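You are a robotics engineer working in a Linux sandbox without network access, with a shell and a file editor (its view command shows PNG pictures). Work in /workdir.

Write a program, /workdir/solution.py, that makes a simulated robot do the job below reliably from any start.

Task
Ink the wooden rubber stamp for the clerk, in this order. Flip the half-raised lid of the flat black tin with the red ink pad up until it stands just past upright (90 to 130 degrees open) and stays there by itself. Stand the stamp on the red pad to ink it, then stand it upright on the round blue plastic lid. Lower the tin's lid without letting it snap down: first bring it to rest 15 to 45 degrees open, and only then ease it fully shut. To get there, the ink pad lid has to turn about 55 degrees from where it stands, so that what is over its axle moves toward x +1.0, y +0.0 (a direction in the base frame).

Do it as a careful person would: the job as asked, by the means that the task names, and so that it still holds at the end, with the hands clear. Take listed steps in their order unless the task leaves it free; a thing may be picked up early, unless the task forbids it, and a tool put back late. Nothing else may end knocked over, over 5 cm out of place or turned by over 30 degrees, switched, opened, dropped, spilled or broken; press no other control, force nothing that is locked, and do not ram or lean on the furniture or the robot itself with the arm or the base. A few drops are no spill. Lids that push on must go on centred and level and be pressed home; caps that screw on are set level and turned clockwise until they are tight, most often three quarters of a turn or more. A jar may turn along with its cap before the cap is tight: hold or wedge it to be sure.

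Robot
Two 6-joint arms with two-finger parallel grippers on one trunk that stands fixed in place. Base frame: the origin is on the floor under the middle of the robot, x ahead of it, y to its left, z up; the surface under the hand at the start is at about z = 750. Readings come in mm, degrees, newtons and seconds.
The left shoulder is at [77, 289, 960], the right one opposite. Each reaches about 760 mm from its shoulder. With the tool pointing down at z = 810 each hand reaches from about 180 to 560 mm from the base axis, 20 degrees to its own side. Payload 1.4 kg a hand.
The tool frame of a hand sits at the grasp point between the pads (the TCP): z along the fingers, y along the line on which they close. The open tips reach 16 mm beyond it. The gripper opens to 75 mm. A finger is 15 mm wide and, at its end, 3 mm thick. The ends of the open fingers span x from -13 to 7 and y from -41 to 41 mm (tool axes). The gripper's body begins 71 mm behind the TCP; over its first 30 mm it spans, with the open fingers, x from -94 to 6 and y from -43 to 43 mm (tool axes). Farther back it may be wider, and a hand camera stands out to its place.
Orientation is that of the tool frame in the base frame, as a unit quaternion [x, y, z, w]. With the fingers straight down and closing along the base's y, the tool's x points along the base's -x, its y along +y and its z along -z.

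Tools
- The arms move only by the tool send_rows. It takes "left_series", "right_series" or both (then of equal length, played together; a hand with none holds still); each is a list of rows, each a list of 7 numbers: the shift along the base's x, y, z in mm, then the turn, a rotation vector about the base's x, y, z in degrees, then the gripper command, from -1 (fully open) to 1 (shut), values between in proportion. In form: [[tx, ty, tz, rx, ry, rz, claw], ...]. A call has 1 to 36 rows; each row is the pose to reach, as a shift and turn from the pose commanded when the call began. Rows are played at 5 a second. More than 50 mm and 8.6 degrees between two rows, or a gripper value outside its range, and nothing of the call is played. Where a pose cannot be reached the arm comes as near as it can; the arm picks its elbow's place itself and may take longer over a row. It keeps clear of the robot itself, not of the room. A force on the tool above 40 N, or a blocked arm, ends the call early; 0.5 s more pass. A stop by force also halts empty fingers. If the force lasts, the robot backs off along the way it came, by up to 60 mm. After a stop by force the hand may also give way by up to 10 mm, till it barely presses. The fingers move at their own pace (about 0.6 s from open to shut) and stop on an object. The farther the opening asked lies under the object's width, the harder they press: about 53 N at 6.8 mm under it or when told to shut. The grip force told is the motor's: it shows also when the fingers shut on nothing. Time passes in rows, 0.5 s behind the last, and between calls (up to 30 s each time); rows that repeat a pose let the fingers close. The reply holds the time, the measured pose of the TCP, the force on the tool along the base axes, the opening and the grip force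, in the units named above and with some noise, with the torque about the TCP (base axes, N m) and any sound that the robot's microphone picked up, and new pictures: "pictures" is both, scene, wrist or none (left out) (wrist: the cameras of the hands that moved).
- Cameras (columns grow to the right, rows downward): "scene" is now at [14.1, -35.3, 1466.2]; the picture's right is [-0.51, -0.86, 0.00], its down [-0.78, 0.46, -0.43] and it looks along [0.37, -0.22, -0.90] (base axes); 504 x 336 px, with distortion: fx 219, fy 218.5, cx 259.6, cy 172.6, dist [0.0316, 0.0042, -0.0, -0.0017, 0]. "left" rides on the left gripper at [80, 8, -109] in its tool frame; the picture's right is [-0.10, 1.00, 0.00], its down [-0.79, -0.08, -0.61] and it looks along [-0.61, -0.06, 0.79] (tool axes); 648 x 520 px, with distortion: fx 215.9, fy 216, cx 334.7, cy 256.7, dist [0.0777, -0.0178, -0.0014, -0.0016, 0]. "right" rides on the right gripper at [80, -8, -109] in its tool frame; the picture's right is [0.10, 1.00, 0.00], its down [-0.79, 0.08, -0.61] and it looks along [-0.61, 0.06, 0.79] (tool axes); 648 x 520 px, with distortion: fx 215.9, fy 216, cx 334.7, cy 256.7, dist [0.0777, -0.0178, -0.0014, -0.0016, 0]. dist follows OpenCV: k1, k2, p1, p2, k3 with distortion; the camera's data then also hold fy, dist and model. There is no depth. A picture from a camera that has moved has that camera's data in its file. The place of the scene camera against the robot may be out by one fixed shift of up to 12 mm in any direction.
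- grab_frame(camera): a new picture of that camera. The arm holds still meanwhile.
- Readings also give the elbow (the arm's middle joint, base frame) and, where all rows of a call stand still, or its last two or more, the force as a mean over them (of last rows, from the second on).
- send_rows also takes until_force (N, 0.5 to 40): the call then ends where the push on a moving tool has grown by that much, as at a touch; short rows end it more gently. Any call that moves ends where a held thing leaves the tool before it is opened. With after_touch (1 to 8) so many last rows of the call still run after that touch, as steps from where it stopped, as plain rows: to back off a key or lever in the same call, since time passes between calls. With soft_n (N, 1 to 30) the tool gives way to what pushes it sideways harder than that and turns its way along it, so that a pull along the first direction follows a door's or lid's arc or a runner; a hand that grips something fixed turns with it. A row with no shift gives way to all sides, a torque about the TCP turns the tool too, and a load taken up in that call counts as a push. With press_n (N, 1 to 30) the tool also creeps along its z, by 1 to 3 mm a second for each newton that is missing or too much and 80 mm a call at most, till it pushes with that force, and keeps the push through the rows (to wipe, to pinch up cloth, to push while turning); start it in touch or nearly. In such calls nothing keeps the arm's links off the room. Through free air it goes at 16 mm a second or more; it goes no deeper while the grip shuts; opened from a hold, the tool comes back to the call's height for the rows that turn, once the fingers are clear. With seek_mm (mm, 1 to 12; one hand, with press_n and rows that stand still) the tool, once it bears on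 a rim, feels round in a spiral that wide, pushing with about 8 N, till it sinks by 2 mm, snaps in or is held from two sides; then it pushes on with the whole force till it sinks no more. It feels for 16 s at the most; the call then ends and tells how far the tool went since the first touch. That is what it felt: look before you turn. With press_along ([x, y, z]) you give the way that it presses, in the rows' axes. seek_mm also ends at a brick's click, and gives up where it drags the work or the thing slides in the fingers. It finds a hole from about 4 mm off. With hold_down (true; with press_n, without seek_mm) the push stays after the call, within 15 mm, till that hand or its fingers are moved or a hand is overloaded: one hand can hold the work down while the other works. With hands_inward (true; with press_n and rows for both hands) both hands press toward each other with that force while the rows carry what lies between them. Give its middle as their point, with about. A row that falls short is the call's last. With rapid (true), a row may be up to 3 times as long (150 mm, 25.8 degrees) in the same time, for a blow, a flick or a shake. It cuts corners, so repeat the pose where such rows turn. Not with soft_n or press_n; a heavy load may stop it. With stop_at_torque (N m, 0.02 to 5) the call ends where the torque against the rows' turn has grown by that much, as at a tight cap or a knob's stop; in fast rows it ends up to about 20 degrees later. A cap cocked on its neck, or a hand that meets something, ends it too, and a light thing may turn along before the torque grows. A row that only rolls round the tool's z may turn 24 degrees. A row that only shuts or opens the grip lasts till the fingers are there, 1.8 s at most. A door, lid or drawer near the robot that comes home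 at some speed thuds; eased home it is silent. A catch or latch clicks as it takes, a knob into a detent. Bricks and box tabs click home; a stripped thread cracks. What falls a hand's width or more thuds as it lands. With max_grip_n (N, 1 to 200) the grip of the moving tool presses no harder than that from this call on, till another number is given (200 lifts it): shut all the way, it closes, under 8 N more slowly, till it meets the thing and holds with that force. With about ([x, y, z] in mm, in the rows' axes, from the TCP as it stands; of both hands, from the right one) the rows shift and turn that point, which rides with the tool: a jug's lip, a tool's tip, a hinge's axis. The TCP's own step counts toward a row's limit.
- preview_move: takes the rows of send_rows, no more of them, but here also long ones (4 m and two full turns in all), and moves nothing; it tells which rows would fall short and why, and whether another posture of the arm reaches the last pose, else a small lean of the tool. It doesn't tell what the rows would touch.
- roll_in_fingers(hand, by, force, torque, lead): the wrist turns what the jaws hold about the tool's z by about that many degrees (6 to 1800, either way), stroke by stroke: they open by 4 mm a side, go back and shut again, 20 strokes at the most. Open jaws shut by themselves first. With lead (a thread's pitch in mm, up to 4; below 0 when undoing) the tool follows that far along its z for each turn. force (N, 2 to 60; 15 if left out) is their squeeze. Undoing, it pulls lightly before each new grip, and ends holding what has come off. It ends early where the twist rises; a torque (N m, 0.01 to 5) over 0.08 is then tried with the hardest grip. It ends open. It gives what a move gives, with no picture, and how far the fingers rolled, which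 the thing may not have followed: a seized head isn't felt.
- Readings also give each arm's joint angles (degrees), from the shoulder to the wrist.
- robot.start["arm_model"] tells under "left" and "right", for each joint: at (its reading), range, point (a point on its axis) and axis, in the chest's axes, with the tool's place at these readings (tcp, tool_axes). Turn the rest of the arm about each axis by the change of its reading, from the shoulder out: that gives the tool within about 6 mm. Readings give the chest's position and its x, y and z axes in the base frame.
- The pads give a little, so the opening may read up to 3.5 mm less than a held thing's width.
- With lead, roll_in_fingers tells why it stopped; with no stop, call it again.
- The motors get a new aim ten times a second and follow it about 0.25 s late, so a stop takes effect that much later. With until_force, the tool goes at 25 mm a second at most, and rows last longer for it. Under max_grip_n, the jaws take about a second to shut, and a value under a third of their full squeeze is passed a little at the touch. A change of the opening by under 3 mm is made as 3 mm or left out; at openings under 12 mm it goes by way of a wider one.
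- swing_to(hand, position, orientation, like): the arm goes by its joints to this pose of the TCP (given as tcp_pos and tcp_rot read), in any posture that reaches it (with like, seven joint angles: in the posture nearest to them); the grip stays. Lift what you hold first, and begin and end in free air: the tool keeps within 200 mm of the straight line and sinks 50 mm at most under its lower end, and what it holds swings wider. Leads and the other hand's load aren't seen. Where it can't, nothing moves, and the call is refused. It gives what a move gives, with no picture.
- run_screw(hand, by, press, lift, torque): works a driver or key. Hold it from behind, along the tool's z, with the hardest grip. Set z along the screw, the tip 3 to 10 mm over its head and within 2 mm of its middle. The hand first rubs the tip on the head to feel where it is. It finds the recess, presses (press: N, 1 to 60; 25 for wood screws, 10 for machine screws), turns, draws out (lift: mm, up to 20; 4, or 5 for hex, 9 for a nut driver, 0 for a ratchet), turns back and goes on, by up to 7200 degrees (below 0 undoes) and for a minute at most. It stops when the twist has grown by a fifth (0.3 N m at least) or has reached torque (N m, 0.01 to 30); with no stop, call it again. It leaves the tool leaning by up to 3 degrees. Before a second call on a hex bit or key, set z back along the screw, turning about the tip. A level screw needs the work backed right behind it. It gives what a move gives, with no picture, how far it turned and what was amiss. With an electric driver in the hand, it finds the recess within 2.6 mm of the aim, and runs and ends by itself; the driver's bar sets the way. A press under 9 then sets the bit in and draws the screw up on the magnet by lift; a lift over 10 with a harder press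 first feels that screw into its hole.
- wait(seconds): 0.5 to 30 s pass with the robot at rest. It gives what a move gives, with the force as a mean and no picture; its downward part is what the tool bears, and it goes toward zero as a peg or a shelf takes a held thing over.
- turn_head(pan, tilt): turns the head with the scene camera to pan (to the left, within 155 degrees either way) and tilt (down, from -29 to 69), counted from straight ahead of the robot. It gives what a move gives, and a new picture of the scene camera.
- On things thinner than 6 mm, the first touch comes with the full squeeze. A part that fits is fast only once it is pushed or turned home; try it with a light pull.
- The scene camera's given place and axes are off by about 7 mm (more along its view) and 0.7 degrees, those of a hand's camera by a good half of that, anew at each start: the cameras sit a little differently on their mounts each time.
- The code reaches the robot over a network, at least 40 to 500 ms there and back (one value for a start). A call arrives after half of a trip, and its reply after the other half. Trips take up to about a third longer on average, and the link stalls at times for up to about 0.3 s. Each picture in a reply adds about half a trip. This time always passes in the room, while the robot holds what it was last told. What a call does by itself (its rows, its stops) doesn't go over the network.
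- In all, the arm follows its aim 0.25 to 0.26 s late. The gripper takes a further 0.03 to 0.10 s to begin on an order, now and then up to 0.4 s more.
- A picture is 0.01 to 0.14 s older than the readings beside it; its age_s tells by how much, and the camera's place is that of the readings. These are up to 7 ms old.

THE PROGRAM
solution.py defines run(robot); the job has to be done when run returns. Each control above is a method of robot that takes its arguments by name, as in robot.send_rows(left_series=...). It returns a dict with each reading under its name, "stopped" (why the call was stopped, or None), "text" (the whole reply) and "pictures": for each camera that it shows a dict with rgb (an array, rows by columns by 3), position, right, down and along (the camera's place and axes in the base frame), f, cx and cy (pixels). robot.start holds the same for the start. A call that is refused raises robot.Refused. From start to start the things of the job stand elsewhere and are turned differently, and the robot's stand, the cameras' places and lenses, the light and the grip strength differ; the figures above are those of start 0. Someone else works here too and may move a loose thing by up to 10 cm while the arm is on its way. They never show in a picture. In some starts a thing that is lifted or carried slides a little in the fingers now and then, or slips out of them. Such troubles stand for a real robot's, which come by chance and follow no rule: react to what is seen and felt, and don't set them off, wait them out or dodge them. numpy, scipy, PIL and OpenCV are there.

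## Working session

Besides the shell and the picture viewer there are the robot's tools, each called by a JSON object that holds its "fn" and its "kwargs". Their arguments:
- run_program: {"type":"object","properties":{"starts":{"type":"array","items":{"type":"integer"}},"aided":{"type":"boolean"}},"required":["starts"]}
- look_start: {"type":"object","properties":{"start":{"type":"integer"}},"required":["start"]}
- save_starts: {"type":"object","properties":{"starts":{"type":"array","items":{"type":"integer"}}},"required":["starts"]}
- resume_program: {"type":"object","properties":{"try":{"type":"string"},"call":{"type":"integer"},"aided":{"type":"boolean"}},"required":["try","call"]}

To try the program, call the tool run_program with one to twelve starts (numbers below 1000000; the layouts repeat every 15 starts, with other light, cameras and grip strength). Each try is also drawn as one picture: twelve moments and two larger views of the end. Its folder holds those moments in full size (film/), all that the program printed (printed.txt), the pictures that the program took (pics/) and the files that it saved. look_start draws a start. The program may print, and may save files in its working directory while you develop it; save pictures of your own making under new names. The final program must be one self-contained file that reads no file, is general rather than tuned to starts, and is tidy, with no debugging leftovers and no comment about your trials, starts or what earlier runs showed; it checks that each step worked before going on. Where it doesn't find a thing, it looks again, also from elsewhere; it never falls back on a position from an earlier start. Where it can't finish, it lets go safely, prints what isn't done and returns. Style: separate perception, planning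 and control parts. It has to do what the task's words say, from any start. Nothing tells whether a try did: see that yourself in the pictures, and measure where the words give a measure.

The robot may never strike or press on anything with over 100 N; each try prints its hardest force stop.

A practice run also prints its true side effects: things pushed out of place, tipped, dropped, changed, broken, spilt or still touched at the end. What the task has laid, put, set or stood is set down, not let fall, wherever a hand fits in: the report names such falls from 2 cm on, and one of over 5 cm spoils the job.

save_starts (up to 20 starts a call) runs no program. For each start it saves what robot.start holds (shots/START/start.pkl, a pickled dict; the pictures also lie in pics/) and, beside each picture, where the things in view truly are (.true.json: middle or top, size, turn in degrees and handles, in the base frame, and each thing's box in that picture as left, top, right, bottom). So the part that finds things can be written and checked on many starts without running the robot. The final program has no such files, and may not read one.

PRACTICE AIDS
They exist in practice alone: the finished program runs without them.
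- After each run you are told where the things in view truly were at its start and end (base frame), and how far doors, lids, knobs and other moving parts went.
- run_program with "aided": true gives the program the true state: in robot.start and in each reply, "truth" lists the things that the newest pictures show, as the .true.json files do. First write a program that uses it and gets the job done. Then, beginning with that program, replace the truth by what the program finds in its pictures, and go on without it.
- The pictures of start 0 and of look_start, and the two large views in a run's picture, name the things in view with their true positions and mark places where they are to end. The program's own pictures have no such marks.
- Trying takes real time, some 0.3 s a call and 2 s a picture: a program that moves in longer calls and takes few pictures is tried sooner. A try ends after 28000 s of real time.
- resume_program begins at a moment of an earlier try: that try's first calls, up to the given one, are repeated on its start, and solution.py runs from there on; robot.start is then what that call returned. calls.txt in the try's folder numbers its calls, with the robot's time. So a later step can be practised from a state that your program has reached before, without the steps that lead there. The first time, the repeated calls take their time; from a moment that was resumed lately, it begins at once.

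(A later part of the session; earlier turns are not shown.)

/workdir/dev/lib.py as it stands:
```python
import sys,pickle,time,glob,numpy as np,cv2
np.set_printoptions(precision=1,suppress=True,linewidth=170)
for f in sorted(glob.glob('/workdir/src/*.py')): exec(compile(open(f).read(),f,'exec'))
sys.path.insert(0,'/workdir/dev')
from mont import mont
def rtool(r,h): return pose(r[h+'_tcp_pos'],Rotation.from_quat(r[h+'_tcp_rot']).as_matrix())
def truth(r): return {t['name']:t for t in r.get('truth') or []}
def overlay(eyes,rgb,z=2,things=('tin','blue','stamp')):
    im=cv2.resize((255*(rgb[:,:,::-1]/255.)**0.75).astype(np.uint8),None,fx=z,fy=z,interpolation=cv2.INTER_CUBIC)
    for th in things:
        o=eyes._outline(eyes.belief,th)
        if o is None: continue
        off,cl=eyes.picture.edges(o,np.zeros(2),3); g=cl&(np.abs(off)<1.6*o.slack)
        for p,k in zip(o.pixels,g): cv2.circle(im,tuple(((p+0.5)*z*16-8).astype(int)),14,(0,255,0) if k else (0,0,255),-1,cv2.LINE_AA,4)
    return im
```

```bash
cd /workdir; cat src/b_perception.py
```

```text
# ======================================================================================
# Perception
# ======================================================================================

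# Which colour cue drops across the outline of a material, by what lies beside it.
EDGE_CUES = {('tin', None): 'dark', ('finger', None): 'dark',
             ('pad', None): 'red', ('pad', 'tin'): 'red', ('blue', None): 'blue',
             ('wood', None): 'yellow', ('wood', 'tin'): 'yellow', ('wood', 'pad'): 'yellow',
             ('wood', 'blue'): 'yellow', ('wood', 'rubber'): 'yellow', ('label', 'wood'): 'pale'}

Outline = namedtuple('Outline', 'body points pixels normals cues slack')
Fit = namedtuple('Fit', 'belief share count surprise')


def sample(image, pixels):
    pixels = pixels.astype(np.float32)
    return cv2.remap(image, pixels[..., 0], pixels[..., 1], cv2.INTER_LINEAR, borderMode=cv2.BORDER_REPLICATE)


class Picture:
    """A hand camera's picture with its lens and its colour cues."""

    def __init__(self, data, hand, opening):
        self.hand, self.opening = hand, opening
        axes = np.array([data['right'], data['down'], data['along']]).T
        self.read_camera = pose(data['position'], turn(turn_vector(axes)))
        self.focal = np.array([data['f'], data.get('fy', data['f'])])
        self.centre = np.array([data['cx'], data['cy']])
        self.distortion = np.array(data.get('dist', np.zeros(5)), float)
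        rgb = np.asarray(data['rgb'], np.float32)
        self.size = np.array(rgb.shape[1::-1])
        self.colour = cv2.GaussianBlur(rgb, (0, 0), 0.7)
        red, green, blue = cv2.split(np.log(cv2.GaussianBlur(rgb, (0, 0), 1.0) + 10))
        yellow = 3.0 * (green - blue) - 1.5 * (red - green)
        self.cues = {'dark': 0.7 * (blue - red) - 0.15 * (red + green + blue), 'red': 1.2 * (red - green),
                     'blue': 0.7 * (blue - red), 'yellow': yellow, 'pale': blue - red}
        self.soft_cues = {name: cv2.GaussianBlur(cue, (0, 0), 1.3) for name, cue in self.cues.items()}

    def project(self, points):
        x, y = (points[:, :2] / np.maximum(points[:, 2:], 1e-3)).T
        k1, k2, p1, p2, k3 = self.distortion
        r2 = np.minimum(x * x + y * y, 4.0)
        gain = 1 + r2 * (k1 + r2 * (k2 + r2 * k3))
        return np.stack([x * gain + 2 * p1 * x * y + p2 * (r2 + 2 * x * x),
                         y * gain + 2 * p2 * x * y + p1 * (r2 + 2 * y * y)], -1) * self.focal + self.centre

    def holds(self, pixels):
        return ((pixels > 6) & (pixels < self.size - 7)).all(1)

    def rays(self, pixels):
        flat = ((pixels - self.centre) / self.focal).reshape(-1, 1, 2)
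        flat = cv2.undistortPoints(flat, np.eye(3), self.distortion).reshape(-1, 2)
        return unit(np.c_[flat, np.ones(len(flat))])

    def blobs(self, name):
        """Compact patches that stand out in a cue, as (contrast, pixels), clearest first."""
        cue, found = self.soft_cues[name], []
        for level in np.arange(np.percentile(cue, 40), cue.max(), 0.08):
            count, labels, boxes, _ = cv2.connectedComponentsWithStats((cue > level).astype(np.uint8))
            for label in range(1, count):
                left, top, width, height, area = boxes[label]
                if area < 60 or area > cue.size / 4 or area < 0.2 * width * height:
                    continue
                window = np.s_[max(top - 7, 0):top + height + 7, max(left - 7, 0):left + width + 7]
                patch = (labels[window] == label).astype(np.uint8)
                ring = cv2.dilate(patch, np.ones((13, 13))) > cv2.dilate(patch, np.ones((5, 5)))
                contrast = np.median(cue[window][patch > 0]) - np.percentile(cue[window][ring], 75)
                if contrast > 0.12:
                    corner = (window[1].start, window[0].start)
                    found.append((contrast, np.argwhere(patch)[:, ::-1] + np.array(corner, float)))
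        return sorted(found, key=lambda blob: -blob[0])

    def trace(self, frames, bodies, gap=2.5):
        """Points along the visible outlines of some bodies; frames has all bodies in camera axes."""
        eyes = {body: place_of(inv(frame)) for body, frame in frames.items()}
        parts = [(body, solid) for body in frames for solid in SHAPES[body]]
        owner, own, points, outward = [], [], [], []
        for index, (body, solid) in enumerate(parts):
            if body not in bodies:
                continue
            starts, ends = solid.rim(eyes[body])
            a, b = put(frames[body], starts), put(frames[body], ends)
            counts = np.minimum(length(self.project(a) - self.project(b)), 400) / gap
            counts = np.where((a[:, 2] > 15) & (b[:, 2] > 15), counts, 0)
            passed = np.r_[0, np.cumsum(counts)]
            marks = np.arange(0.5, passed[-1])
            edge = np.searchsorted(passed, marks) - 1
            local = starts[edge] + ((marks - passed[edge]) / counts[edge])[:, None] * (ends - starts)[edge]
            seen = put(frames[body], local)
            side = unit(np.cross((b - a)[edge], seen))
            side *= np.sign(dot(seen - put(frames[body], [solid.middle]), side))[:, None]
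            owner.append(np.full(len(local), index))
            own.append(local)
            points.append(seen)
            outward.append(side)
        owner, own, points, outward = map(np.concatenate, (owner, own, points, outward))
        along = np.cross(outward, unit(points))
        outward *= length(points)[:, None] / self.focal[0]
        rays = unit(np.concatenate([points + pixels * outward for pixels in (-0.4, 2.2, -2.5)]))
        depths = np.array([solid.depth(eyes[body], rays @ axes_of(frames[body])) for body, solid in parts])
        on, beside, within = np.where(np.isfinite(depths.min(0)), depths.argmin(0), -1).reshape(3, -1)
        material = [solid.material for _, solid in parts] + [None]
        cues = np.array(['' if material[i] == 'label' and material[o] != 'label'
                         else EDGE_CUES.get((material[o], material[b]), '')
                         for o, b, i in zip(owner, beside, within)], dtype='U8')
        pixels = self.project(points)
        normals = unit(self.project(points + along) - pixels)[:, ::-1] * (1, -1)
        normals *= np.sign(dot(self.project(points + outward) - pixels, normals))[:, None]
        keep = (on == owner) & (cues != '') & self.holds(pixels)
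        body = np.array([bodies.index(parts[i][0]) for i in owner[keep]], int)
        # Close up, the shapes' own inexactness spans more pixels.
        slack = np.maximum(1.0, 0.5 * self.focal[0] / length(points[keep]))
        return Outline(body, own[keep], pixels[keep], normals[keep], cues[keep], slack)

    def best_shift(self, outline, reach):
        """The shift of the whole outline that suits the cues best, and how well it does."""
        steps = np.arange(-(reach // 2), reach // 2 + 1) * 2.0
        shifts = np.stack(grid(steps, steps), -1)
        score = np.zeros(len(shifts))
        for name in set(outline.cues):
            chosen = outline.cues == name
            at, out = outline.pixels[chosen, None] + shifts, 2.5 * outline.normals[chosen, None]
            drop = sample(self.soft_cues[name], at - out) - sample(self.soft_cues[name], at + out)
            score += (np.clip(drop, -0.15, 0.35) - 0.1).sum(0)
        return shifts[score.argmax()], score.max()

    def edges(self, outline, shift, reach):
        """Per outline point: how far out along its normal the edge lies, and whether it is clear."""
        steps = np.arange(-reach - 3, reach + 3.1, 0.5)
        across = outline.normals[:, None, ::-1] * (1, -1)
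        probes = outline.pixels[:, None] + shift + steps[:, None] * outline.normals[:, None]
        profile = np.zeros(probes.shape[:2])
        for name in set(outline.cues):
            chosen = outline.cues == name
            profile[chosen] = np.mean([sample(self.cues[name], (probes + k * across)[chosen]) for k in (-1, 0, 1)], 0)
        drop, steps, rows = profile[:, :-6] - profile[:, 6:], steps[3:-3], np.arange(len(probes))
        merit = np.minimum(drop, 0.25 + 0.3 * drop) * (1 - 0.4 * (steps / (reach + 1.5)) ** 2)
        rough = merit[:, 3:-3].argmax(1) + 3
        # The cue tells which edge is meant; the full colour, which is sharper, tells where it lies.
        colour = np.mean([sample(self.colour, probes + k * across) for k in (-1, 0, 1)], 0)
        change = colour[rows, rough] - colour[rows, rough + 6]
        slope = dot(colour[:, :-2] - colour[:, 2:], change[:, None])[:, 2:-2]
        peak = np.where(np.abs(np.arange(len(steps)) - rough[:, None]) <= 2, slope, -np.inf).argmax(1)
        before, top, after = (slope[rows, peak + k] for k in (-1, 0, 1))
        fine = np.clip(0.5 * (before - after) / np.minimum(before - 2 * top + after, -1e-6), -1, 1)
        return steps[peak] + 0.5 * fine + outline.normals @ shift, drop[rows, rough] > 0.12


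class Belief:
    """The estimate of the things' poses and of the errors of the arms and their cameras."""

    PLAY = np.array([1.0, 1.0, 1.0, 0.25, 0.25, 0.25])

    def __init__(self, table):
        spreads = {'table': [10], 'tin': [1] * 4, 'blue': [1] * 2, 'stamp': [1] * 6}
        for hand in HANDS:
            spreads[hand, 'arm'] = [2.2] * 6 + [6] * 3 + [0.7] * 3
            spreads[hand, 'play'] = self.PLAY
            spreads[hand, 'mount'] = [3, 3, 6, 0.3, 0.3, 0.3]
        ends = np.cumsum([len(spread) for spread in spreads.values()])
        self.slots = {name: np.arange(end - len(spreads[name]), end) for name, end in zip(spreads, ends)}
        self.values = np.zeros(ends[-1])
        self.values[self.slots['table']] = table
        self.covariance = np.diag(np.concatenate(list(spreads.values())) ** 2.0)
        self.known = set()
        self.stamp_guess, self.holder, self.picked_at = pose(), None, ()

    def __getitem__(self, name):
        return self.values[self.slots[name]]

    def copy(self):
        other = copy.copy(self)
        other.values, other.covariance, other.known = self.values.copy(), self.covariance.copy(), set(self.known)
        return other

    def spread(self, name):
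        return np.sqrt(np.diag(self.covariance)[self.slots[name]])

    def fade(self, name, keep, fresh):
        """Scales a part of the estimate and adds fresh doubt to it."""
        slot = self.slots[name]
        self.values[slot] *= keep
        self.covariance[slot] *= keep
        self.covariance[:, slot] *= keep
        self.covariance[slot, slot] += np.square(fresh)

    def reset(self, name, values, spread):
        self.fade(name, 0.0, spread)
        self.values[self.slots[name]] = values
        self.known.add(name)

    def set_stamp(self, frame, spread, holder=None):
        """The frame is in the holding tool's axes, or else in the base frame."""
        self.stamp_guess, self.holder = frame if holder else shifted(frame, -self.table * UP), holder
        self.reset('stamp', 0.0, spread)

    def stand_stamp(self, place, yaw, spread):
        """The stamp should stand upright here, on whatever is under it."""
        self.set_stamp(pose((*place[:2], self.support(place) + KNOB_HEIGHT), turn(yaw * UP)), spread)

    def lay_stamp(self, place, yaw, side, spread):
        """The stamp should lie on one of its long sides here."""
        axes = turn(yaw * UP) @ turn(side * 88 * X_AXIS)
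        self.set_stamp(pose((*place, self.support(place) + KNOB_RADIUS) + 35 * axes[:, 2], axes), spread)

    def take_hold(self, hand, tool):
        """The fingers have shut on the knob and centred it between them."""
        self.picked_at += (place_of(self.stamp),)
        held = inv(tool) @ self.stamp
        self.set_stamp(shifted(held, -place_of(held)[1] * Y_AXIS), (1.5, 0.5, 1.5, 1.5, 2, 2), hand)

    def let_go(self, tool, spread):
        stamp = tool @ self.stamp
        if is_fallen(stamp):
            self.set_stamp(stamp, spread)
        else:
            self.stand_stamp(put(stamp, SOLE).mean(0), heading(axes_of(stamp)[:, 0]), spread)

    def with_lid(self, angle, doubt):
        other = self.copy()
        other.values[self.slots['tin'][3]] = angle
        other.fade('tin', 1.0, [0, 0, 0, doubt])
        return other

    def expect_lid(self, angle, spread):
        """After a push the lid should stand near this angle, and the tin may have slid."""
        self.values[self.slots['tin'][3]] = angle
        self.fade('tin', 1.0, [3, 2, 2, spread])

    def support(self, place):
        """The height of what a thing would stand on at this place."""
        place = np.r_[place[:2], self.table]
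        if 'tin' in self.known and (abs(put(inv(self.tin), [place])[0, :2]) < (36, 55)).all():
            return self.table + PAD_HEIGHT
        if 'blue' in self.known and length(place - place_of(self.blue)) < BLUE_RADIUS:
            return self.table + BLUE_HEIGHT
        return self.table

    @property
    def table(self):
        return self['table'][0]

    @property
    def lid_angle(self):
        return self['tin'][3]

    @property
    def tin(self):
        x, y, yaw, _ = self['tin']
        return pose((x, y, self.table), turn(yaw * UP))

    @property
    def blue(self):
        return pose((*self['blue'], self.table))

    @property
    def stamp(self):
        """In the holding tool's axes while it is held."""
        frame = nudged(self.stamp_guess, self['stamp'])
        return frame if self.holder else shifted(frame, self.table * UP)

    def error(self, hand, basis):
        return basis @ self[hand, 'arm'] + self[hand, 'play']


class Eyes:
    """Keeps the belief up to date with pictures of the hand cameras."""

    MATCH, FEWEST, MOST_SURPRISE = 0.62, 25, 30.0

    def __init__(self, start, kinematics, read_tools, table):
        self.kinematics = kinematics
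        self.belief = Belief(table)
        self.mounts = {hand: inv(read_tools[hand]) @ Picture(start['pictures'][hand], hand, 0).read_camera
                       for hand in HANDS}
        self.posture = {hand: kinematics[hand].home for hand in HANDS}

    def true_tool(self, hand, read):
        return nudged(read, self.belief.error(hand, self.kinematics[hand].error_basis(read)))

    def read_tool(self, hand, true):
        """What the arm has to read for its tool to be truly at this pose."""
        read = true
        for _ in range(2):
            read = nudged(true, -self.belief.error(hand, self.kinematics[hand].error_basis(read)))
        return read

    def see(self, picture, wanted=()):
        """Takes in a picture and tells which things it confirms. Wanted things are searched for
        all over it when they aren't where they were believed to be."""
        hand = picture.hand
        self.picture, self.read = picture, picture.read_camera @ inv(self.mounts[hand])
        self.basis = self.kinematics[hand].error_basis(self.read)
        posture = self.kinematics[hand].inverse(self.read)
        keep = 0.97 * np.exp(-length(posture - self.posture[hand]) / 40)
        self.posture[hand] = posture
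        self.belief.fade((hand, 'play'), keep, Belief.PLAY * np.sqrt(1 - keep ** 2))
        if self.belief.spread((hand, 'mount'))[2] > 0.8:
            self._take(self._fit(self.belief, 'fingers', 12))
        seen = set()
        for thing in THINGS:
            if thing in self.belief.known and self._take(self._track(thing)):
                seen.add(thing)
        for thing in THINGS:
            if thing in wanted and thing not in seen and self._take(self._search(thing)):
                seen.add(thing)
        return seen

    def in_view(self, thing):
        """Whether the last picture had to show a thing plainly, were it where it is believed to be."""
        outline = self._outline(self.belief, thing)
        return outline is not None and len(outline.pixels) > 3 * self.FEWEST

    def _good(self, fit):
        return fit and fit.share >= self.MATCH and fit.count >= self.FEWEST and fit.surprise <= self.MOST_SURPRISE

    def _sure(self, fit, thing):
        """Whether a fit is plain enough to overturn what was believed."""
        if not self._good(fit) or fit.share <= 0.7:
            return False
        if thing != 'tin':
            return fit.count > 45
        middle = self.picture.project(place_of(self._frames(fit.belief)['tin'])[None])
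        return fit.count > 80 and self.picture.holds(middle)[0]

    def _take(self, fit):
        if self._good(fit):
            self.belief = fit.belief
        return self._good(fit)

    def _camera(self, belief):
        """The camera's pose in the tool's frame, and the tool's in the base frame."""
        hand = self.picture.hand
        mount = self.mounts[hand] @ nudged(pose(), belief[hand, 'mount'])
        return mount, nudged(self.read, belief.error(hand, self.basis))

    def _frames(self, belief):
        """The poses of all known bodies in camera axes."""
        mount, tool = self._camera(belief)
        from_tool, half = inv(mount), self.picture.opening / 2 * Y_AXIS
        from_base = from_tool @ inv(tool)
        frames = {'palm': from_tool, 'finger+': from_tool @ pose(half), 'finger-': from_tool @ pose(-half)}
        if 'tin' in belief.known:
            frames['tin'] = from_base @ belief.tin
            frames['lid'] = lid_pose(frames['tin'], belief.lid_angle)
        if 'blue' in belief.known:
            frames['blue'] = from_base @ belief.blue
        if 'stamp' in belief.known and belief.holder in (None, self.picture.hand):
            frames['stamp'] = (from_tool if belief.holder else from_base) @ belief.stamp
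        return frames

    def _outline(self, belief, thing):
        frames = self._frames(belief)
        if BODIES[thing][0] not in frames:
            return None
        outline = self.picture.trace(frames, BODIES[thing])
        return outline if len(outline.pixels) >= 12 else None

    def _slopes(self, belief, thing, outline):
        """How far each outline point moves along its normal with each number of the estimate."""
        hand = self.picture.hand
        names = [(hand, 'mount')]
        if thing != 'fingers':
            names += [thing, 'table', (hand, 'arm'), (hand, 'play')]
        trial, slopes = belief.copy(), np.zeros((len(outline.pixels), len(belief.values)))
        for index in np.concatenate([belief.slots[name] for name in names]):
            trial.values[index] += 0.01
            frames = self._frames(trial)
            frames = np.array([frames[body] for body in BODIES[thing]])[outline.body]
            pixels = self.picture.project(apply(axes_of(frames), outline.points) + place_of(frames))
            slopes[:, index] = dot(pixels - outline.pixels, outline.normals) / 0.01
            trial.values[index] = belief.values[index]
        return slopes

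    def _fit(self, prior, thing, reach, start=None):
        """Moves the estimate until the thing's outline lies on the picture's edges."""
        belief = (start or prior).copy()
        outline = self._outline(belief, thing)
        if outline is None:
            return None
        shift, _ = self.picture.best_shift(outline, reach)
        stiffness = inv(prior.covariance)
        for band in (6, 5, 4, 3, 2, 2):
            offsets, clear = self.picture.edges(outline, shift, band)
            slopes, step = self._slopes(belief, thing, outline), np.zeros(len(belief.values))
            misses, scale = offsets - outline.normals @ shift, band / 3 * outline.slack
            for _ in range(3):
                weights = clear / (1 + (misses / scale) ** 2) / (2.2 * scale) ** 2
                total = stiffness + slopes.T @ (weights[:, None] * slopes)
                pull = slopes.T @ (weights * offsets) + stiffness @ (prior.values - belief.values)
                step = np.linalg.solve(total, pull)
                misses = offsets - slopes @ step
            belief.values += step
            outline, shift = self._outline(belief, thing), np.zeros(2)
            if outline is None:
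                return None
        if thing == 'tin' and self._covers_red(belief):
            return None
        covariance = inv(total)
        belief.covariance = (covariance + covariance.T) / 2
        offsets, clear = self.picture.edges(outline, shift, 3)
        matched, change = clear & (np.abs(offsets) < 1.6 * outline.slack), belief.values - prior.values
        return Fit(belief, matched.mean(), matched.sum(), change @ stiffness @ change)

    def _covers_red(self, belief):
        """Whether the belief has the lid in front of the pad where the picture shows red."""
        tin = self._frames(belief)['tin']
        spots, lid = put(tin, PAD_SPOTS), lid_pose(tin, max(belief.lid_angle, 0))
        pixels = self.picture.project(spots)
        covered = np.isfinite(SHAPES['lid'][0].depth(place_of(inv(lid)), unit(spots) @ axes_of(lid)))
        red = sample(self.picture.cues['red'], pixels[None])[0][covered & self.picture.holds(pixels)] > 0.3
        return red.sum() > 2 + 0.3 * len(red)

    def _ranked(self, beliefs, thing, reach):
        """The beliefs that show the thing, those first whose outline suits the picture best."""
        outlines = [(belief, self._outline(belief, thing)) for belief in beliefs]
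        scored = [(self.picture.best_shift(outline, reach)[1], belief) for belief, outline in outlines if outline]
        return [belief for _, belief in sorted(scored, key=lambda pair: -pair[0])]

    def _track(self, thing):
        """Looks for a thing about where it is believed to be."""
        prior = self.belief.copy()
        # The lid's glossy rim can mislead a single view, so each picture judges its angle anew.
        prior.fade(thing, 1.0, (0.1, 0.1, 0.1, 4.0) if thing == 'tin' else 0.1)
        outline = self._outline(prior, thing)
        if outline is None:
            return None
        slopes = self._slopes(prior, thing, outline)
        doubt = np.sqrt(np.percentile(dot(slopes @ prior.covariance, slopes), 75))
        reach = int(np.clip(3 * doubt + 4, 6, 44))
        if thing == 'tin':
            return self._track_tin(prior, reach)
        starts = [prior, self._reversed_stamp(prior)] if thing == 'stamp' else [prior]
        return self._fit(self._ranked(starts, thing, reach)[0], thing, reach)

    def _track_tin(self, prior, reach):
        """With the lid about as believed, unless it shows more of the tin's edges at quite another angle."""
        near = prior.lid_angle + np.linspace(-2.5, 2.5, 11) * prior.spread('tin')[3]
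        starts = self._ranked([prior.with_lid(angle, 0) for angle in np.unique(near.clip(0, 180))], 'tin', reach)
        fit = self._fit(prior, 'tin', reach, starts[0]) if starts else None
        others = [prior.with_lid(angle, 6) for angle in range(0, 136, 5) if abs(angle - prior.lid_angle) > 12]
        for start in self._ranked(others, 'tin', reach)[:1]:
            other = self._fit(start, 'tin', reach)
            if self._sure(other, 'tin') and (not self._good(fit) or other.count > 1.1 * fit.count + 10):
                return other
        return fit

    @staticmethod
    def _reversed_stamp(belief):
        """The same belief with the stamp's label on its other side."""
        other = belief.copy()
        other.stamp_guess = belief.stamp_guess @ pose(axes=turn(180 * UP))
        return other

    def _search(self, thing):
        """Looks for a thing all over the picture, in its likelier poses first."""
        rounds = {'tin': self._tin_guesses, 'blue': self._blue_guesses, 'stamp': self._stamp_guesses}[thing]()
        best, merit = None, 0
        for guesses in rounds:
            for fit in (self._fit(guess, thing, 16) for guess in self._ranked(guesses, thing, 16)[:4]):
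                if self._sure(fit, thing) and fit.count * (fit.share - 0.55) > merit:
                    best, merit = fit, fit.count * (fit.share - 0.55)
            if best and best.share > 0.85:
                break
            merit *= 1.5
        return best

    def _patches(self, cue, height, smallest, largest, most):
        """Blobs of a cue as points on a level over the table, if their area there is plausible."""
        mount, tool = self._camera(self.belief)
        camera, patches = tool @ mount, []
        for _, pixels in self.picture.blobs(cue):
            rays = self.picture.rays(pixels) @ axes_of(camera).T
            if rays[:, 2].max() > -0.1:
                continue
            far = (self.belief.table + height - place_of(camera)[2]) / rays[:, 2]
            points = (place_of(camera) + far[:, None] * rays)[:, :2]
            area = np.sum(far ** 2 * (rays @ axes_of(camera)[:, 2]) ** 3) / self.picture.focal.prod()
            middle = points.mean(0)
            if (smallest < area < largest and middle[0] > 150 and length(middle) < 850
                    and all(length(middle - other.mean(0)) > 18 for other in patches)):
                patches.append(points)
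        return patches[:most]

    def _supposing(self, change, *arguments):
        """A copy of the belief with a change made to it."""
        belief = self.belief.copy()
        change(belief, *arguments)
        return belief

    def _tin_guesses(self):
        """At red patches and round the place where it was; with the lid as it was, else at any angle."""
        known, by_pad, nearby = 'tin' in self.belief.known, [], []
        for points in self._patches('red', PAD_HEIGHT, 300, 8000, 3):
            middle, (a, b), angle = cv2.minAreaRect(points.astype(np.float32))
            by_pad += [(*middle, wrap(angle + (90 if a > b else 0), 180)), (*middle, 0.0)]
        if known:
            nearby = list(self.belief['tin'][:3] + np.stack(grid(*[range(-90, 91, 30)] * 2, [0]), -1))
        for angles in ([self.belief.lid_angle], (0, 30, 55, 80, 105, 130)) if known else [(40, 55, 70)]:
            yield [self._supposing(Belief.reset, 'tin', (*place, angle), (40, 40, 15, 12))
                   for angle in angles for place in by_pad + (nearby if len(angles) == 1 or angle < 40 else [])]

    def _blue_guesses(self):
        yield [self._supposing(Belief.reset, 'blue', place, 40)
               for points in self._patches('blue', BLUE_HEIGHT, 800, 13000, 3)
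               for place in (cv2.minEnclosingCircle(points.astype(np.float32))[0], points.mean(0))]

    def _stamp_guesses(self):
        """Swung between the fingers; or at wooden patches, standing, else tilted or fallen over."""
        belief, yaws = self.belief, range(0, 360, 30)
        if belief.holder:
            yield [self._supposing(Belief.set_stamp, nudged(belief.stamp, np.r_[0, 0, 0, swing * Y_AXIS]),
                                   (5, 1, 5, 6, 10, 10), belief.holder) for swing in range(-45, 46, 15)]
            return
        places = [points.mean(0) for points in self._patches('yellow', 35, 350, 3500, 5)]
        yield [self._supposing(Belief.stand_stamp, place, yaw, (40, 40, 1, 0.3, 0.3, 25))
               for place in places for yaw in yaws]
        if 'stamp' in belief.known:
            loose = (40, 40, 5, 8, 8, 25)
            yield [self._supposing(Belief.stand_stamp, place, yaw, loose) for place in places for yaw in yaws]
            yield [self._supposing(Belief.lay_stamp, points.mean(0), yaw, side, loose)
                   for points in self._patches('yellow', KNOB_RADIUS, 350, 4500, 5)
                   for yaw in yaws for side in (1, -1)]
```

```bash
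cd /workdir; cp solution.py dev/final_candidate_3.py; timeout 500 python dev/t3.py 2>&1 | tail -18 | cut -c1-200
```

```text
0 [420.  50.] [ 574. -168.] -83 lid105 l b0 l45 a0 r49 g45 | tin r b20 l25 o56 r30 g26 -> b15 l25 tw2 r28 g29 z0 | blue r b30 l20 o56 r31 g26 -> b30 l20 tw2 r29 g28 z0 | lid30 l b0 l20 a0 r21 g50 | li
1 [420. 150.] [516. -66.] 51 lid105 l b0 l45 a0 r31 g45 | tin l b-40 l35 o56 r26 g26 -> b-5 l35 tw-4 r24 g27 z0 | blue l b-20 l20 o56 r57 g26 -> b-50 l20 tw-34 r42 g47 z0 | lid30 l b0 l15 a0 r29 g51 |
2 [470. 150.] [644. -21.] 98 lid105 l b0 l45 a0 r41 g45 | tin r b30 l50 o56 r24 g26 -> b20 l50 tw-2 r23 g28 z0 | blue l b-20 l20 o56 r48 g26 -> b-45 l20 tw-27 r34 g28 z0 | lid30 l b0 l20 a0 r19 g50 | 
3 [420. 100.] [460. -16.] 158 lid105 l b0 l45 a0 r39 g45 | tin l b-10 l20 o56 r28 g28 -> b-75 l20 tw3 r26 g29 z0 | blue l b-20 l20 o56 r53 g26 -> b-55 l20 tw-32 r32 g27 z0 | lid30 l b0 l15 a0 r22 g51 
4 [520.  50.] [ 625. -200.] -24 lid105 l b0 l45 a0 r39 g45 | tin r b-30 l45 o56 r31 g30 -> b80 l45 tw-4 r27 g27 z0 | blue r b30 l35 o56 r28 g26 -> b20 l35 tw-14 r26 g27 z0 | lid30 l b-10 l40 a0 r19 g4
5 [520. 150.] [611.  83.] 110 lid105 l b0 l45 a0 r50 g45 | tin l b-10 l35 o56 r23 g7 -> b-20 l35 tw10 r13 g17 z0 | blue l b-20 l20 o56 r36 g26 -> b-40 l20 tw-10 r23 g23 z0 | lid30 l b0 l30 a0 r16 g50 
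6 [470. 100.] [586. -43.] -138 lid105 l b0 l45 a0 r49 g45 | tin r b10 l35 o56 r25 g28 -> b55 l35 tw-3 r22 g27 z0 | blue l b-20 l25 o56 r48 g26 -> b-50 l25 tw-33 r30 g27 z0 | lid30 l b0 l25 a0 r20 g50 
7 [470.  50.] [ 599. -131.] 155 lid105 l b0 l45 a0 r49 g45 | tin r b-30 l45 o56 r30 g30 -> b85 l45 tw0 r28 g29 z0 | blue r b30 l25 o56 r26 g26 -> b25 l25 tw-5 r25 g29 z0 | lid30 l b-10 l30 a0 r20 g45 
8 [420. 100.] [522. -55.] 35 lid105 l b0 l45 a0 r39 g45 | tin l b-40 l35 o56 r27 g26 -> b15 l35 tw-0 r25 g29 z0 | blue l b-20 l20 o56 r53 g26 -> b-55 l20 tw-35 r32 g29 z0 | lid30 l b0 l15 a0 r22 g51 |
9 [470. 150.] [562.  66.] -101 lid105 l b0 l45 a0 r41 g45 | tin l b-30 l25 o56 r22 g22 -> b-20 l25 tw-1 r19 g18 z0 | blue l b-20 l20 o56 r48 g26 -> b-45 l20 tw-26 r34 g28 z0 | lid30 l b0 l20 a0 r19 g5
10 [420. 100.] [553. -89.] -113 lid105 l b0 l45 a0 r39 g45 | tin r b20 l25 o56 r28 g26 -> b40 l25 tw-3 r25 g27 z0 | blue l b-20 l20 o56 r53 g26 -> b-55 l20 tw-38 r32 g48 z0 | lid30 l b0 l15 a0 r22 g51
11 [520.  50.] [643. -62.] -43 lid105 l b0 l45 a0 r39 g45 | tin r b30 l50 o56 r30 g26 -> b-15 l50 tw2 r24 g28 z0 | blue r b30 l35 o56 r27 g26 -> b20 l35 tw-8 r26 g28 z0 | lid30 l b-10 l40 a0 r19 g42 |
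12 [470.  50.] [ 564. -101.] -119 lid105 l b0 l45 a0 r49 g45 | tin r b10 l25 o56 r26 g26 -> b40 l25 tw1 r24 g29 z0 | blue r b30 l25 o56 r26 g26 -> b25 l25 tw-4 r25 g28 z0 | lid30 l b-10 l30 a0 r21 g45
13 [470. 150.] [610.  62.] -160 lid105 l b0 l45 a0 r41 g45 | tin l b0 l35 o56 r17 g27 -> b60 l35 tw-10 r13 g30 z0 | blue l b-20 l20 o56 r48 g26 -> b-45 l20 tw-35 r34 g44 z0 | lid30 l b0 l20 a0 r19 g50
14 [520. 150.] [673.   4.] -83 lid105 l b0 l45 a0 r50 g45 | tin r b30 l55 o56 r16 g24 -> b25 l55 tw2 r15 g29 z0 | blue l b-20 l20 o56 r36 g26 -> b-40 l20 tw-18 r23 g28 z0 | lid30 l b0 l30 a0 r16 g50 |
```

{"fn": "run_program", "kwargs": {"starts": [2010,2011,2012,2013,2014,2015]}}

```text
start 2010: the program ran to its end; ended at 231 s after 113 calls; force stops 0; side effects: none; picture: runs/040_start2010/film.png
truly, at the start (base frame, mm): ink pad lid middle [441.0, 50.0, 796.0], turned to 54.9 degrees (shut 0.0, open 180.0); rubber stamp middle [574.0, -168.0, 789.0], turned -83.0 degrees; ink pad middle [420.0, 50.0, 757.0], turned -90.0 degrees; tub lid middle [350.0, -150.0, 755.0], turned -90.0 degrees; stiff large envelope middle [522.0, 301.0, 820.0], turned -82.0 degrees; stiff large envelope middle [524.0, 300.0, 821.0], turned -82.0 degrees; stiff large envelope middle [523.0, 305.0, 824.0], turned -82.0 degrees; large envelope middle [523.0, 307.0, 826.0], its own corners [[354.0, 384.0, 826.0], [389.0, 178.0, 826.0], [691.0, 229.0, 826.0], [656.0, 435.0, 826.0]], 100% lying open; stiff large envelope middle [521.0, 306.0, 823.0], turned -82.0 degrees; stiff large envelope middle [520.0, 304.0, 819.0], turned -82.0 degrees; stiff large envelope middle [521.0, 302.0, 817.0], turned -82.0 degrees; stiff large envelope middle [521.0, 302.0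, 816.0], turned -82.0 degrees; large envelope middle [529.0, 305.0, 827.0], its own corners [[361.0, 383.0, 829.0], [396.0, 177.0, 827.0], [697.0, 227.0, 829.0], [663.0, 433.0, 826.0]], 100% lying open; stiff large envelope middle [521.0, 307.0, 815.0], turned -82.0 degrees; stiff large envelope middle [521.0, 306.0, 813.0], turned -82.0 degrees; stiff large envelope middle [517.0, 313.0, 809.0], turned -82.0 degrees
truly, at the end (base frame, mm): ink pad lid middle [421.0, 49.0, 769.0], turned to -0.0 degrees (shut 0.0, open 180.0); rubber stamp middle [348.0, -152.0, 800.0], turned -87.0 degrees; ink pad middle [421.0, 49.0, 757.0], turned -90.0 degrees; tub lid middle [350.0, -150.0, 755.0], turned -90.0 degrees; large envelope middle [523.0, 307.0, 826.0], its own corners [[354.0, 384.0, 826.0], [389.0, 178.0, 826.0], [691.0, 229.0, 826.0], [656.0, 435.0, 826.0]], 100% lying open; stiff large envelope middle [521.0, 306.0, 823.0], turned -82.0 degrees; stiff large envelope middle [523.0, 305.0, 824.0], turned -82.0 degrees; stiff large envelope middle [520.0, 304.0, 819.0], turned -82.0 degrees; stiff large envelope middle [522.0, 301.0, 820.0], turned -82.0 degrees; stiff large envelope middle [524.0, 300.0, 821.0], turned -82.0 degrees; stiff large envelope middle [521.0, 302.0, 817.0], turned -82.0 degrees; stiff large envelope middle [517.0, 313.0, 809.0], turned -82.0 degrees; stiff large envelope middle [521.0, 302.0, 816.0], turned -82.0 degrees; stiff large envelope middle [516.0, 314.0, 808.0], turned -82.0 degrees; stiff large envelope middle [521.0, 307.0, 815.0], turned -82.0 degrees; stiff large envelope middle [518.0, 314.0, 811.0], turned -82.0 degrees
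truly, parts that move: ink pad lid turns from 0 (shut) to 180 (open) degrees: 54.9 at the start, -0 to 106.8 on the way, -0 at the end; desk drawer slides from 0 (shut) to 320 (open) mm: 21 at the start, 21 to 21 on the way, 21 at the end
Done.

start 2011: the program ran to its end; ended at 229 s after 116 calls; force stops 0; side effects: none; picture: runs/040_start2011/film.png
truly, at the start (base frame, mm): ink pad lid middle [441.0, 150.0, 796.0], turned to 54.9 degrees (shut 0.0, open 180.0); rubber stamp middle [516.0, -66.0, 789.0], turned 51.0 degrees; ink pad middle [420.0, 150.0, 757.0], turned -90.0 degrees; tub lid middle [350.0, -50.0, 755.0], turned -90.0 degrees; large envelope middle [523.0, 407.0, 826.0], its own corners [[355.0, 484.0, 826.0], [389.0, 278.0, 826.0], [691.0, 329.0, 826.0], [656.0, 535.0, 826.0]], 100% lying open; stiff large envelope middle [523.0, 405.0, 824.0], turned -82.0 degrees; stiff large envelope middle [522.0, 400.0, 820.0], turned -82.0 degrees; stiff large envelope middle [524.0, 400.0, 821.0], turned -82.0 degrees; stiff large envelope middle [521.0, 406.0, 823.0], turned -82.0 degrees; stiff large envelope middle [520.0, 404.0, 819.0], turned -82.0 degrees; stiff large envelope middle [521.0, 402.0, 817.0], turned -82.0 degrees; stiff large envelope middle [521.0, 402.0, 816.0], turned -82.0 degrees; large envelope middle [529.0, 405.0, 827.0], its own corners [[361.0, 483.0, 829.0], [396.0, 277.0, 827.0], [697.0, 327.0, 829.0], [663.0, 533.0, 826.0]], 100% lying open; stiff large envelope middle [521.0, 406.0, 815.0], turned -82.0 degrees; stiff large envelope middle [521.0, 406.0, 813.0], turned -82.0 degrees; stiff large envelope middle [517.0, 413.0, 809.0], turned -82.0 degrees
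truly, at the end (base frame, mm): ink pad lid middle [421.0, 148.0, 769.0], turned to -0.0 degrees (shut 0.0, open 180.0); rubber stamp middle [348.0, -50.0, 800.0], turned 56.0 degrees; ink pad middle [421.0, 148.0, 757.0], turned -90.0 degrees; tub lid middle [350.0, -50.0, 755.0], turned -90.0 degrees; large envelope middle [523.0, 407.0, 826.0], its own corners [[355.0, 484.0, 826.0], [389.0, 278.0, 826.0], [691.0, 329.0, 826.0], [656.0, 535.0, 826.0]], 100% lying open; stiff large envelope middle [521.0, 406.0, 823.0], turned -82.0 degrees; stiff large envelope middle [523.0, 405.0, 824.0], turned -82.0 degrees; stiff large envelope middle [520.0, 404.0, 819.0], turned -82.0 degrees; stiff large envelope middle [522.0, 400.0, 820.0], turned -82.0 degrees; stiff large envelope middle [524.0, 400.0, 821.0], turned -82.0 degrees; stiff large envelope middle [521.0, 402.0, 817.0], turned -82.0 degrees; stiff large envelope middle [521.0, 402.0, 816.0], turned -82.0 degrees; stiff large envelope middle [521.0, 406.0, 815.0], turned -82.0 degrees; large envelope middle [529.0, 405.0, 827.0], its own corners [[361.0, 483.0, 829.0], [396.0, 277.0, 827.0], [697.0, 327.0, 829.0], [663.0, 533.0, 826.0]], 100% lying open; stiff large envelope middle [521.0, 406.0, 813.0], turned -82.0 degrees; stiff large envelope middle [517.0, 413.0, 809.0], turned -82.0 degrees
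truly, parts that move: ink pad lid turns from 0 (shut) to 180 (open) degrees: 54.9 at the start, -0 to 105.8 on the way, -0 at the end; desk drawer slides from 0 (shut) to 320 (open) mm: 21 at the start, 21 to 21 on the way, 21 at the end
Done.

start 2012: the program ran to its end; ended at 252 s after 128 calls; force stops 0; side effects: none; picture: runs/040_start2012/film.png
truly, at the start (base frame, mm): ink pad lid middle [491.0, 150.0, 796.0], turned to 54.9 degrees (shut 0.0, open 180.0); rubber stamp middle [644.0, -21.0, 789.0], turned 98.0 degrees; ink pad middle [470.0, 150.0, 757.0], turned -90.0 degrees; tub lid middle [400.0, -50.0, 755.0], turned -90.0 degrees; stiff large envelope middle [572.0, 400.0, 820.0], turned -82.0 degrees; stiff large envelope middle [574.0, 400.0, 821.0], turned -82.0 degrees; stiff large envelope middle [573.0, 405.0, 824.0], turned -82.0 degrees; stiff large envelope middle [570.0, 404.0, 819.0], turned -82.0 degrees; stiff large envelope middle [571.0, 406.0, 823.0], turned -82.0 degrees; large envelope middle [573.0, 407.0, 826.0], its own corners [[405.0, 484.0, 826.0], [439.0, 278.0, 826.0], [741.0, 329.0, 826.0], [706.0, 535.0, 826.0]], 100% lying open; stiff large envelope middle [571.0, 402.0, 817.0], turned -82.0 degrees; stiff large envelope middle [571.0, 402.0, 816.0], turned -82.0 degrees; stiff large envelope middle [571.0, 406.0, 815.0], turned -82.0 degrees; large envelope middle [579.0, 405.0, 827.0], its own corners [[411.0, 483.0, 829.0], [446.0, 277.0, 827.0], [747.0, 327.0, 829.0], [713.0, 533.0, 826.0]], 100% lying open; stiff large envelope middle [571.0, 406.0, 813.0], turned -82.0 degrees; stiff large envelope middle [567.0, 413.0, 809.0], turned -82.0 degrees
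truly, at the end (base frame, mm): ink pad lid middle [471.0, 144.0, 769.0], turned to -0.0 degrees (shut 0.0, open 180.0); rubber stamp middle [399.0, -51.0, 800.0], turned 66.0 degrees; ink pad middle [471.0, 144.0, 757.0], turned -89.0 degrees; tub lid middle [400.0, -50.0, 755.0], turned -90.0 degrees; stiff large envelope middle [571.0, 406.0, 823.0], turned -82.0 degrees; large envelope middle [573.0, 407.0, 826.0], its own corners [[405.0, 484.0, 826.0], [439.0, 278.0, 826.0], [741.0, 329.0, 826.0], [706.0, 535.0, 826.0]], 100% lying open; stiff large envelope middle [573.0, 405.0, 824.0], turned -82.0 degrees; stiff large envelope middle [570.0, 404.0, 819.0], turned -82.0 degrees; stiff large envelope middle [572.0, 400.0, 820.0], turned -82.0 degrees; stiff large envelope middle [574.0, 400.0, 821.0], turned -82.0 degrees; stiff large envelope middle [571.0, 402.0, 817.0], turned -82.0 degrees; stiff large envelope middle [571.0, 402.0, 816.0], turned -82.0 degrees; stiff large envelope middle [571.0, 406.0, 815.0], turned -82.0 degrees; stiff large envelope middle [571.0, 406.0, 813.0], turned -82.0 degrees; stiff large envelope middle [567.0, 413.0, 809.0], turned -82.0 degrees; large envelope middle [579.0, 405.0, 827.0], its own corners [[411.0, 483.0, 829.0], [446.0, 277.0, 827.0], [747.0, 327.0, 829.0], [713.0, 533.0, 826.0]], 100% lying open
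truly, parts that move: ink pad lid turns from 0 (shut) to 180 (open) degrees: 54.9 at the start, -0 to 104.9 on the way, -0 at the end; desk drawer slides from 0 (shut) to 320 (open) mm: 21 at the start, 21 to 21 on the way, 21 at the end
Done.

start 2013: the program ran to its end; ended at 207 s after 102 calls; force stops 0; side effects: none; picture: runs/040_start2013/film.png
truly, at the start (base frame, mm): ink pad lid middle [441.0, 100.0, 796.0], turned to 54.9 degrees (shut 0.0, open 180.0); rubber stamp middle [460.0, -16.0, 789.0], turned 158.0 degrees; ink pad middle [420.0, 100.0, 757.0], turned -90.0 degrees; tub lid middle [350.0, -100.0, 755.0], turned -90.0 degrees; stiff large envelope middle [522.0, 350.0, 820.0], turned -82.0 degrees; stiff large envelope middle [524.0, 350.0, 821.0], turned -82.0 degrees; stiff large envelope middle [523.0, 355.0, 824.0], turned -82.0 degrees; large envelope middle [523.0, 357.0, 826.0], its own corners [[355.0, 434.0, 826.0], [389.0, 228.0, 826.0], [691.0, 279.0, 826.0], [656.0, 485.0, 826.0]], 100% lying open; stiff large envelope middle [521.0, 356.0, 823.0], turned -82.0 degrees; stiff large envelope middle [520.0, 354.0, 819.0], turned -82.0 degrees; stiff large envelope middle [521.0, 352.0, 817.0], turned -82.0 degrees; stiff large envelope middle [521.0, 352.0, 816.0], turned -82.0 degrees; large envelope middle [529.0, 355.0, 827.0], its own corners [[361.0, 433.0, 829.0], [396.0, 227.0, 827.0], [697.0, 277.0, 829.0], [663.0, 483.0, 826.0]], 100% lying open; stiff large envelope middle [521.0, 356.0, 815.0], turned -82.0 degrees; stiff large envelope middle [521.0, 356.0, 813.0], turned -82.0 degrees; stiff large envelope middle [517.0, 363.0, 809.0], turned -82.0 degrees
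truly, at the end (base frame, mm): ink pad lid middle [421.0, 99.0, 769.0], turned to -0.0 degrees (shut 0.0, open 180.0); rubber stamp middle [347.0, -98.0, 800.0], turned 61.0 degrees; ink pad middle [421.0, 99.0, 757.0], turned -90.0 degrees; tub lid middle [350.0, -100.0, 755.0], turned -90.0 degrees; large envelope middle [523.0, 357.0, 826.0], its own corners [[355.0, 434.0, 826.0], [389.0, 228.0, 826.0], [691.0, 279.0, 826.0], [656.0, 485.0, 826.0]], 100% lying open; stiff large envelope middle [521.0, 356.0, 823.0], turned -82.0 degrees; stiff large envelope middle [523.0, 355.0, 824.0], turned -82.0 degrees; stiff large envelope middle [520.0, 354.0, 819.0], turned -82.0 degrees; stiff large envelope middle [522.0, 350.0, 820.0], turned -82.0 degrees; stiff large envelope middle [524.0, 350.0, 821.0], turned -82.0 degrees; stiff large envelope middle [521.0, 352.0, 817.0], turned -82.0 degrees; stiff large envelope middle [521.0, 352.0, 816.0], turned -82.0 degrees; stiff large envelope middle [521.0, 356.0, 815.0], turned -82.0 degrees; large envelope middle [529.0, 355.0, 827.0], its own corners [[361.0, 433.0, 829.0], [396.0, 227.0, 827.0], [697.0, 277.0, 829.0], [663.0, 483.0, 826.0]], 100% lying open; stiff large envelope middle [517.0, 363.0, 809.0], turned -82.0 degrees; stiff large envelope middle [521.0, 356.0, 813.0], turned -82.0 degrees
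truly, parts that move: ink pad lid turns from 0 (shut) to 180 (open) degrees: 54.9 at the start, -0 to 105.1 on the way, -0 at the end; desk drawer slides from 0 (shut) to 320 (open) mm: 21 at the start, 21 to 21 on the way, 21 at the end
Done.

start 2014: the program ran to its end; ended at 245 s after 119 calls; force stops 0; side effects: none; picture: runs/040_start2014/film.png
truly, at the start (base frame, mm): ink pad lid middle [541.0, 50.0, 796.0], turned to 54.9 degrees (shut 0.0, open 180.0); rubber stamp middle [625.0, -200.0, 789.0], turned -24.0 degrees; ink pad middle [520.0, 50.0, 757.0], turned -90.0 degrees; tub lid middle [450.0, -150.0, 755.0], turned -90.0 degrees; stiff large envelope middle [622.0, 300.0, 820.0], turned -82.0 degrees; stiff large envelope middle [620.0, 304.0, 819.0], turned -82.0 degrees; stiff large envelope middle [624.0, 300.0, 821.0], turned -82.0 degrees; stiff large envelope middle [621.0, 306.0, 823.0], turned -82.0 degrees; stiff large envelope middle [623.0, 305.0, 824.0], turned -82.0 degrees; large envelope middle [623.0, 307.0, 826.0], its own corners [[455.0, 384.0, 826.0], [489.0, 178.0, 826.0], [791.0, 229.0, 826.0], [756.0, 435.0, 826.0]], 100% lying open; stiff large envelope middle [621.0, 302.0, 817.0], turned -82.0 degrees; stiff large envelope middle [621.0, 302.0, 816.0], turned -82.0 degrees; stiff large envelope middle [621.0, 306.0, 815.0], turned -82.0 degrees; stiff large envelope middle [621.0, 306.0, 813.0], turned -82.0 degrees; large envelope middle [629.0, 305.0, 827.0], its own corners [[461.0, 383.0, 829.0], [496.0, 177.0, 827.0], [797.0, 227.0, 829.0], [763.0, 433.0, 826.0]], 100% lying open; stiff large envelope middle [617.0, 313.0, 809.0], turned -82.0 degrees
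truly, at the end (base frame, mm): ink pad lid middle [521.0, 50.0, 769.0], turned to -0.0 degrees (shut 0.0, open 180.0); rubber stamp middle [450.0, -152.0, 800.0], turned 81.0 degrees; ink pad middle [521.0, 50.0, 757.0], turned -90.0 degrees; tub lid middle [450.0, -150.0, 755.0], turned -90.0 degrees; large envelope middle [623.0, 307.0, 826.0], its own corners [[455.0, 384.0, 826.0], [489.0, 178.0, 826.0], [791.0, 229.0, 826.0], [756.0, 435.0, 826.0]], 100% lying open; stiff large envelope middle [621.0, 306.0, 823.0], turned -82.0 degrees; stiff large envelope middle [623.0, 305.0, 824.0], turned -82.0 degrees; stiff large envelope middle [620.0, 304.0, 819.0], turned -82.0 degrees; stiff large envelope middle [617.0, 313.0, 809.0], turned -82.0 degrees; stiff large envelope middle [616.0, 314.0, 808.0], turned -82.0 degrees; stiff large envelope middle [622.0, 300.0, 820.0], turned -82.0 degrees; stiff large envelope middle [618.0, 314.0, 811.0], turned -82.0 degrees; stiff large envelope middle [621.0, 302.0, 817.0], turned -82.0 degrees; stiff large envelope middle [616.0, 314.0, 807.0], turned -82.0 degrees; stiff large envelope middle [624.0, 300.0, 821.0], turned -82.0 degrees; stiff large envelope middle [621.0, 302.0, 816.0], turned -82.0 degrees
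truly, parts that move: ink pad lid turns from 0 (shut) to 180 (open) degrees: 54.9 at the start, -0 to 105.8 on the way, -0 at the end; desk drawer slides from 0 (shut) to 320 (open) mm: 21 at the start, 21 to 21 on the way, 21 at the end
Done.

start 2015: the program ran to its end; ended at 209 s after 111 calls; force stops 0; side effects: none; picture: runs/040_start2015/film.png
truly, at the start (base frame, mm): ink pad lid middle [541.0, 150.0, 796.0], turned to 54.9 degrees (shut 0.0, open 180.0); rubber stamp middle [611.0, 83.0, 789.0], turned 110.0 degrees; ink pad middle [520.0, 150.0, 757.0], turned -90.0 degrees; tub lid middle [450.0, -50.0, 755.0], turned -90.0 degrees; stiff large envelope middle [621.0, 406.0, 823.0], turned -82.0 degrees; stiff large envelope middle [620.0, 404.0, 819.0], turned -82.0 degrees; stiff large envelope middle [622.0, 400.0, 820.0], turned -82.0 degrees; large envelope middle [623.0, 407.0, 826.0], its own corners [[455.0, 484.0, 826.0], [489.0, 278.0, 826.0], [791.0, 329.0, 826.0], [756.0, 535.0, 826.0]], 100% lying open; stiff large envelope middle [623.0, 405.0, 824.0], turned -82.0 degrees; stiff large envelope middle [624.0, 400.0, 821.0], turned -82.0 degrees; stiff large envelope middle [621.0, 402.0, 817.0], turned -82.0 degrees; stiff large envelope middle [621.0, 402.0, 816.0], turned -82.0 degrees; stiff large envelope middle [621.0, 406.0, 815.0], turned -82.0 degrees; stiff large envelope middle [621.0, 406.0, 813.0], turned -82.0 degrees; stiff large envelope middle [617.0, 413.0, 809.0], turned -82.0 degrees; large envelope middle [629.0, 405.0, 827.0], its own corners [[461.0, 483.0, 829.0], [496.0, 277.0, 827.0], [797.0, 327.0, 829.0], [763.0, 533.0, 826.0]], 100% lying open
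truly, at the end (base frame, mm): ink pad lid middle [520.0, 150.0, 769.0], turned to -0.0 degrees (shut 0.0, open 180.0); rubber stamp middle [449.0, -50.0, 800.0], turned 78.0 degrees; ink pad middle [520.0, 150.0, 757.0], turned -90.0 degrees; tub lid middle [450.0, -50.0, 755.0], turned -90.0 degrees; stiff large envelope middle [621.0, 406.0, 823.0], turned -82.0 degrees; large envelope middle [623.0, 407.0, 826.0], its own corners [[455.0, 484.0, 826.0], [489.0, 278.0, 826.0], [791.0, 329.0, 826.0], [756.0, 535.0, 826.0]], 100% lying open; stiff large envelope middle [620.0, 404.0, 819.0], turned -82.0 degrees; stiff large envelope middle [623.0, 405.0, 824.0], turned -82.0 degrees; stiff large envelope middle [622.0, 400.0, 820.0], turned -82.0 degrees; stiff large envelope middle [624.0, 400.0, 821.0], turned -82.0 degrees; stiff large envelope middle [621.0, 402.0, 817.0], turned -82.0 degrees; stiff large envelope middle [621.0, 402.0, 816.0], turned -82.0 degrees; stiff large envelope middle [621.0, 406.0, 815.0], turned -82.0 degrees; stiff large envelope middle [617.0, 413.0, 809.0], turned -82.0 degrees; stiff large envelope middle [621.0, 406.0, 813.0], turned -82.0 degrees; stiff large envelope middle [616.0, 414.0, 808.0], turned -82.0 degrees
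truly, parts that move: ink pad lid turns from 0 (shut) to 180 (open) degrees: 54.9 at the start, -0 to 104.9 on the way, -0 at the end; desk drawer slides from 0 (shut) to 320 (open) mm: 21 at the start, 21 to 21 on the way, 21 at the end
Done.
```

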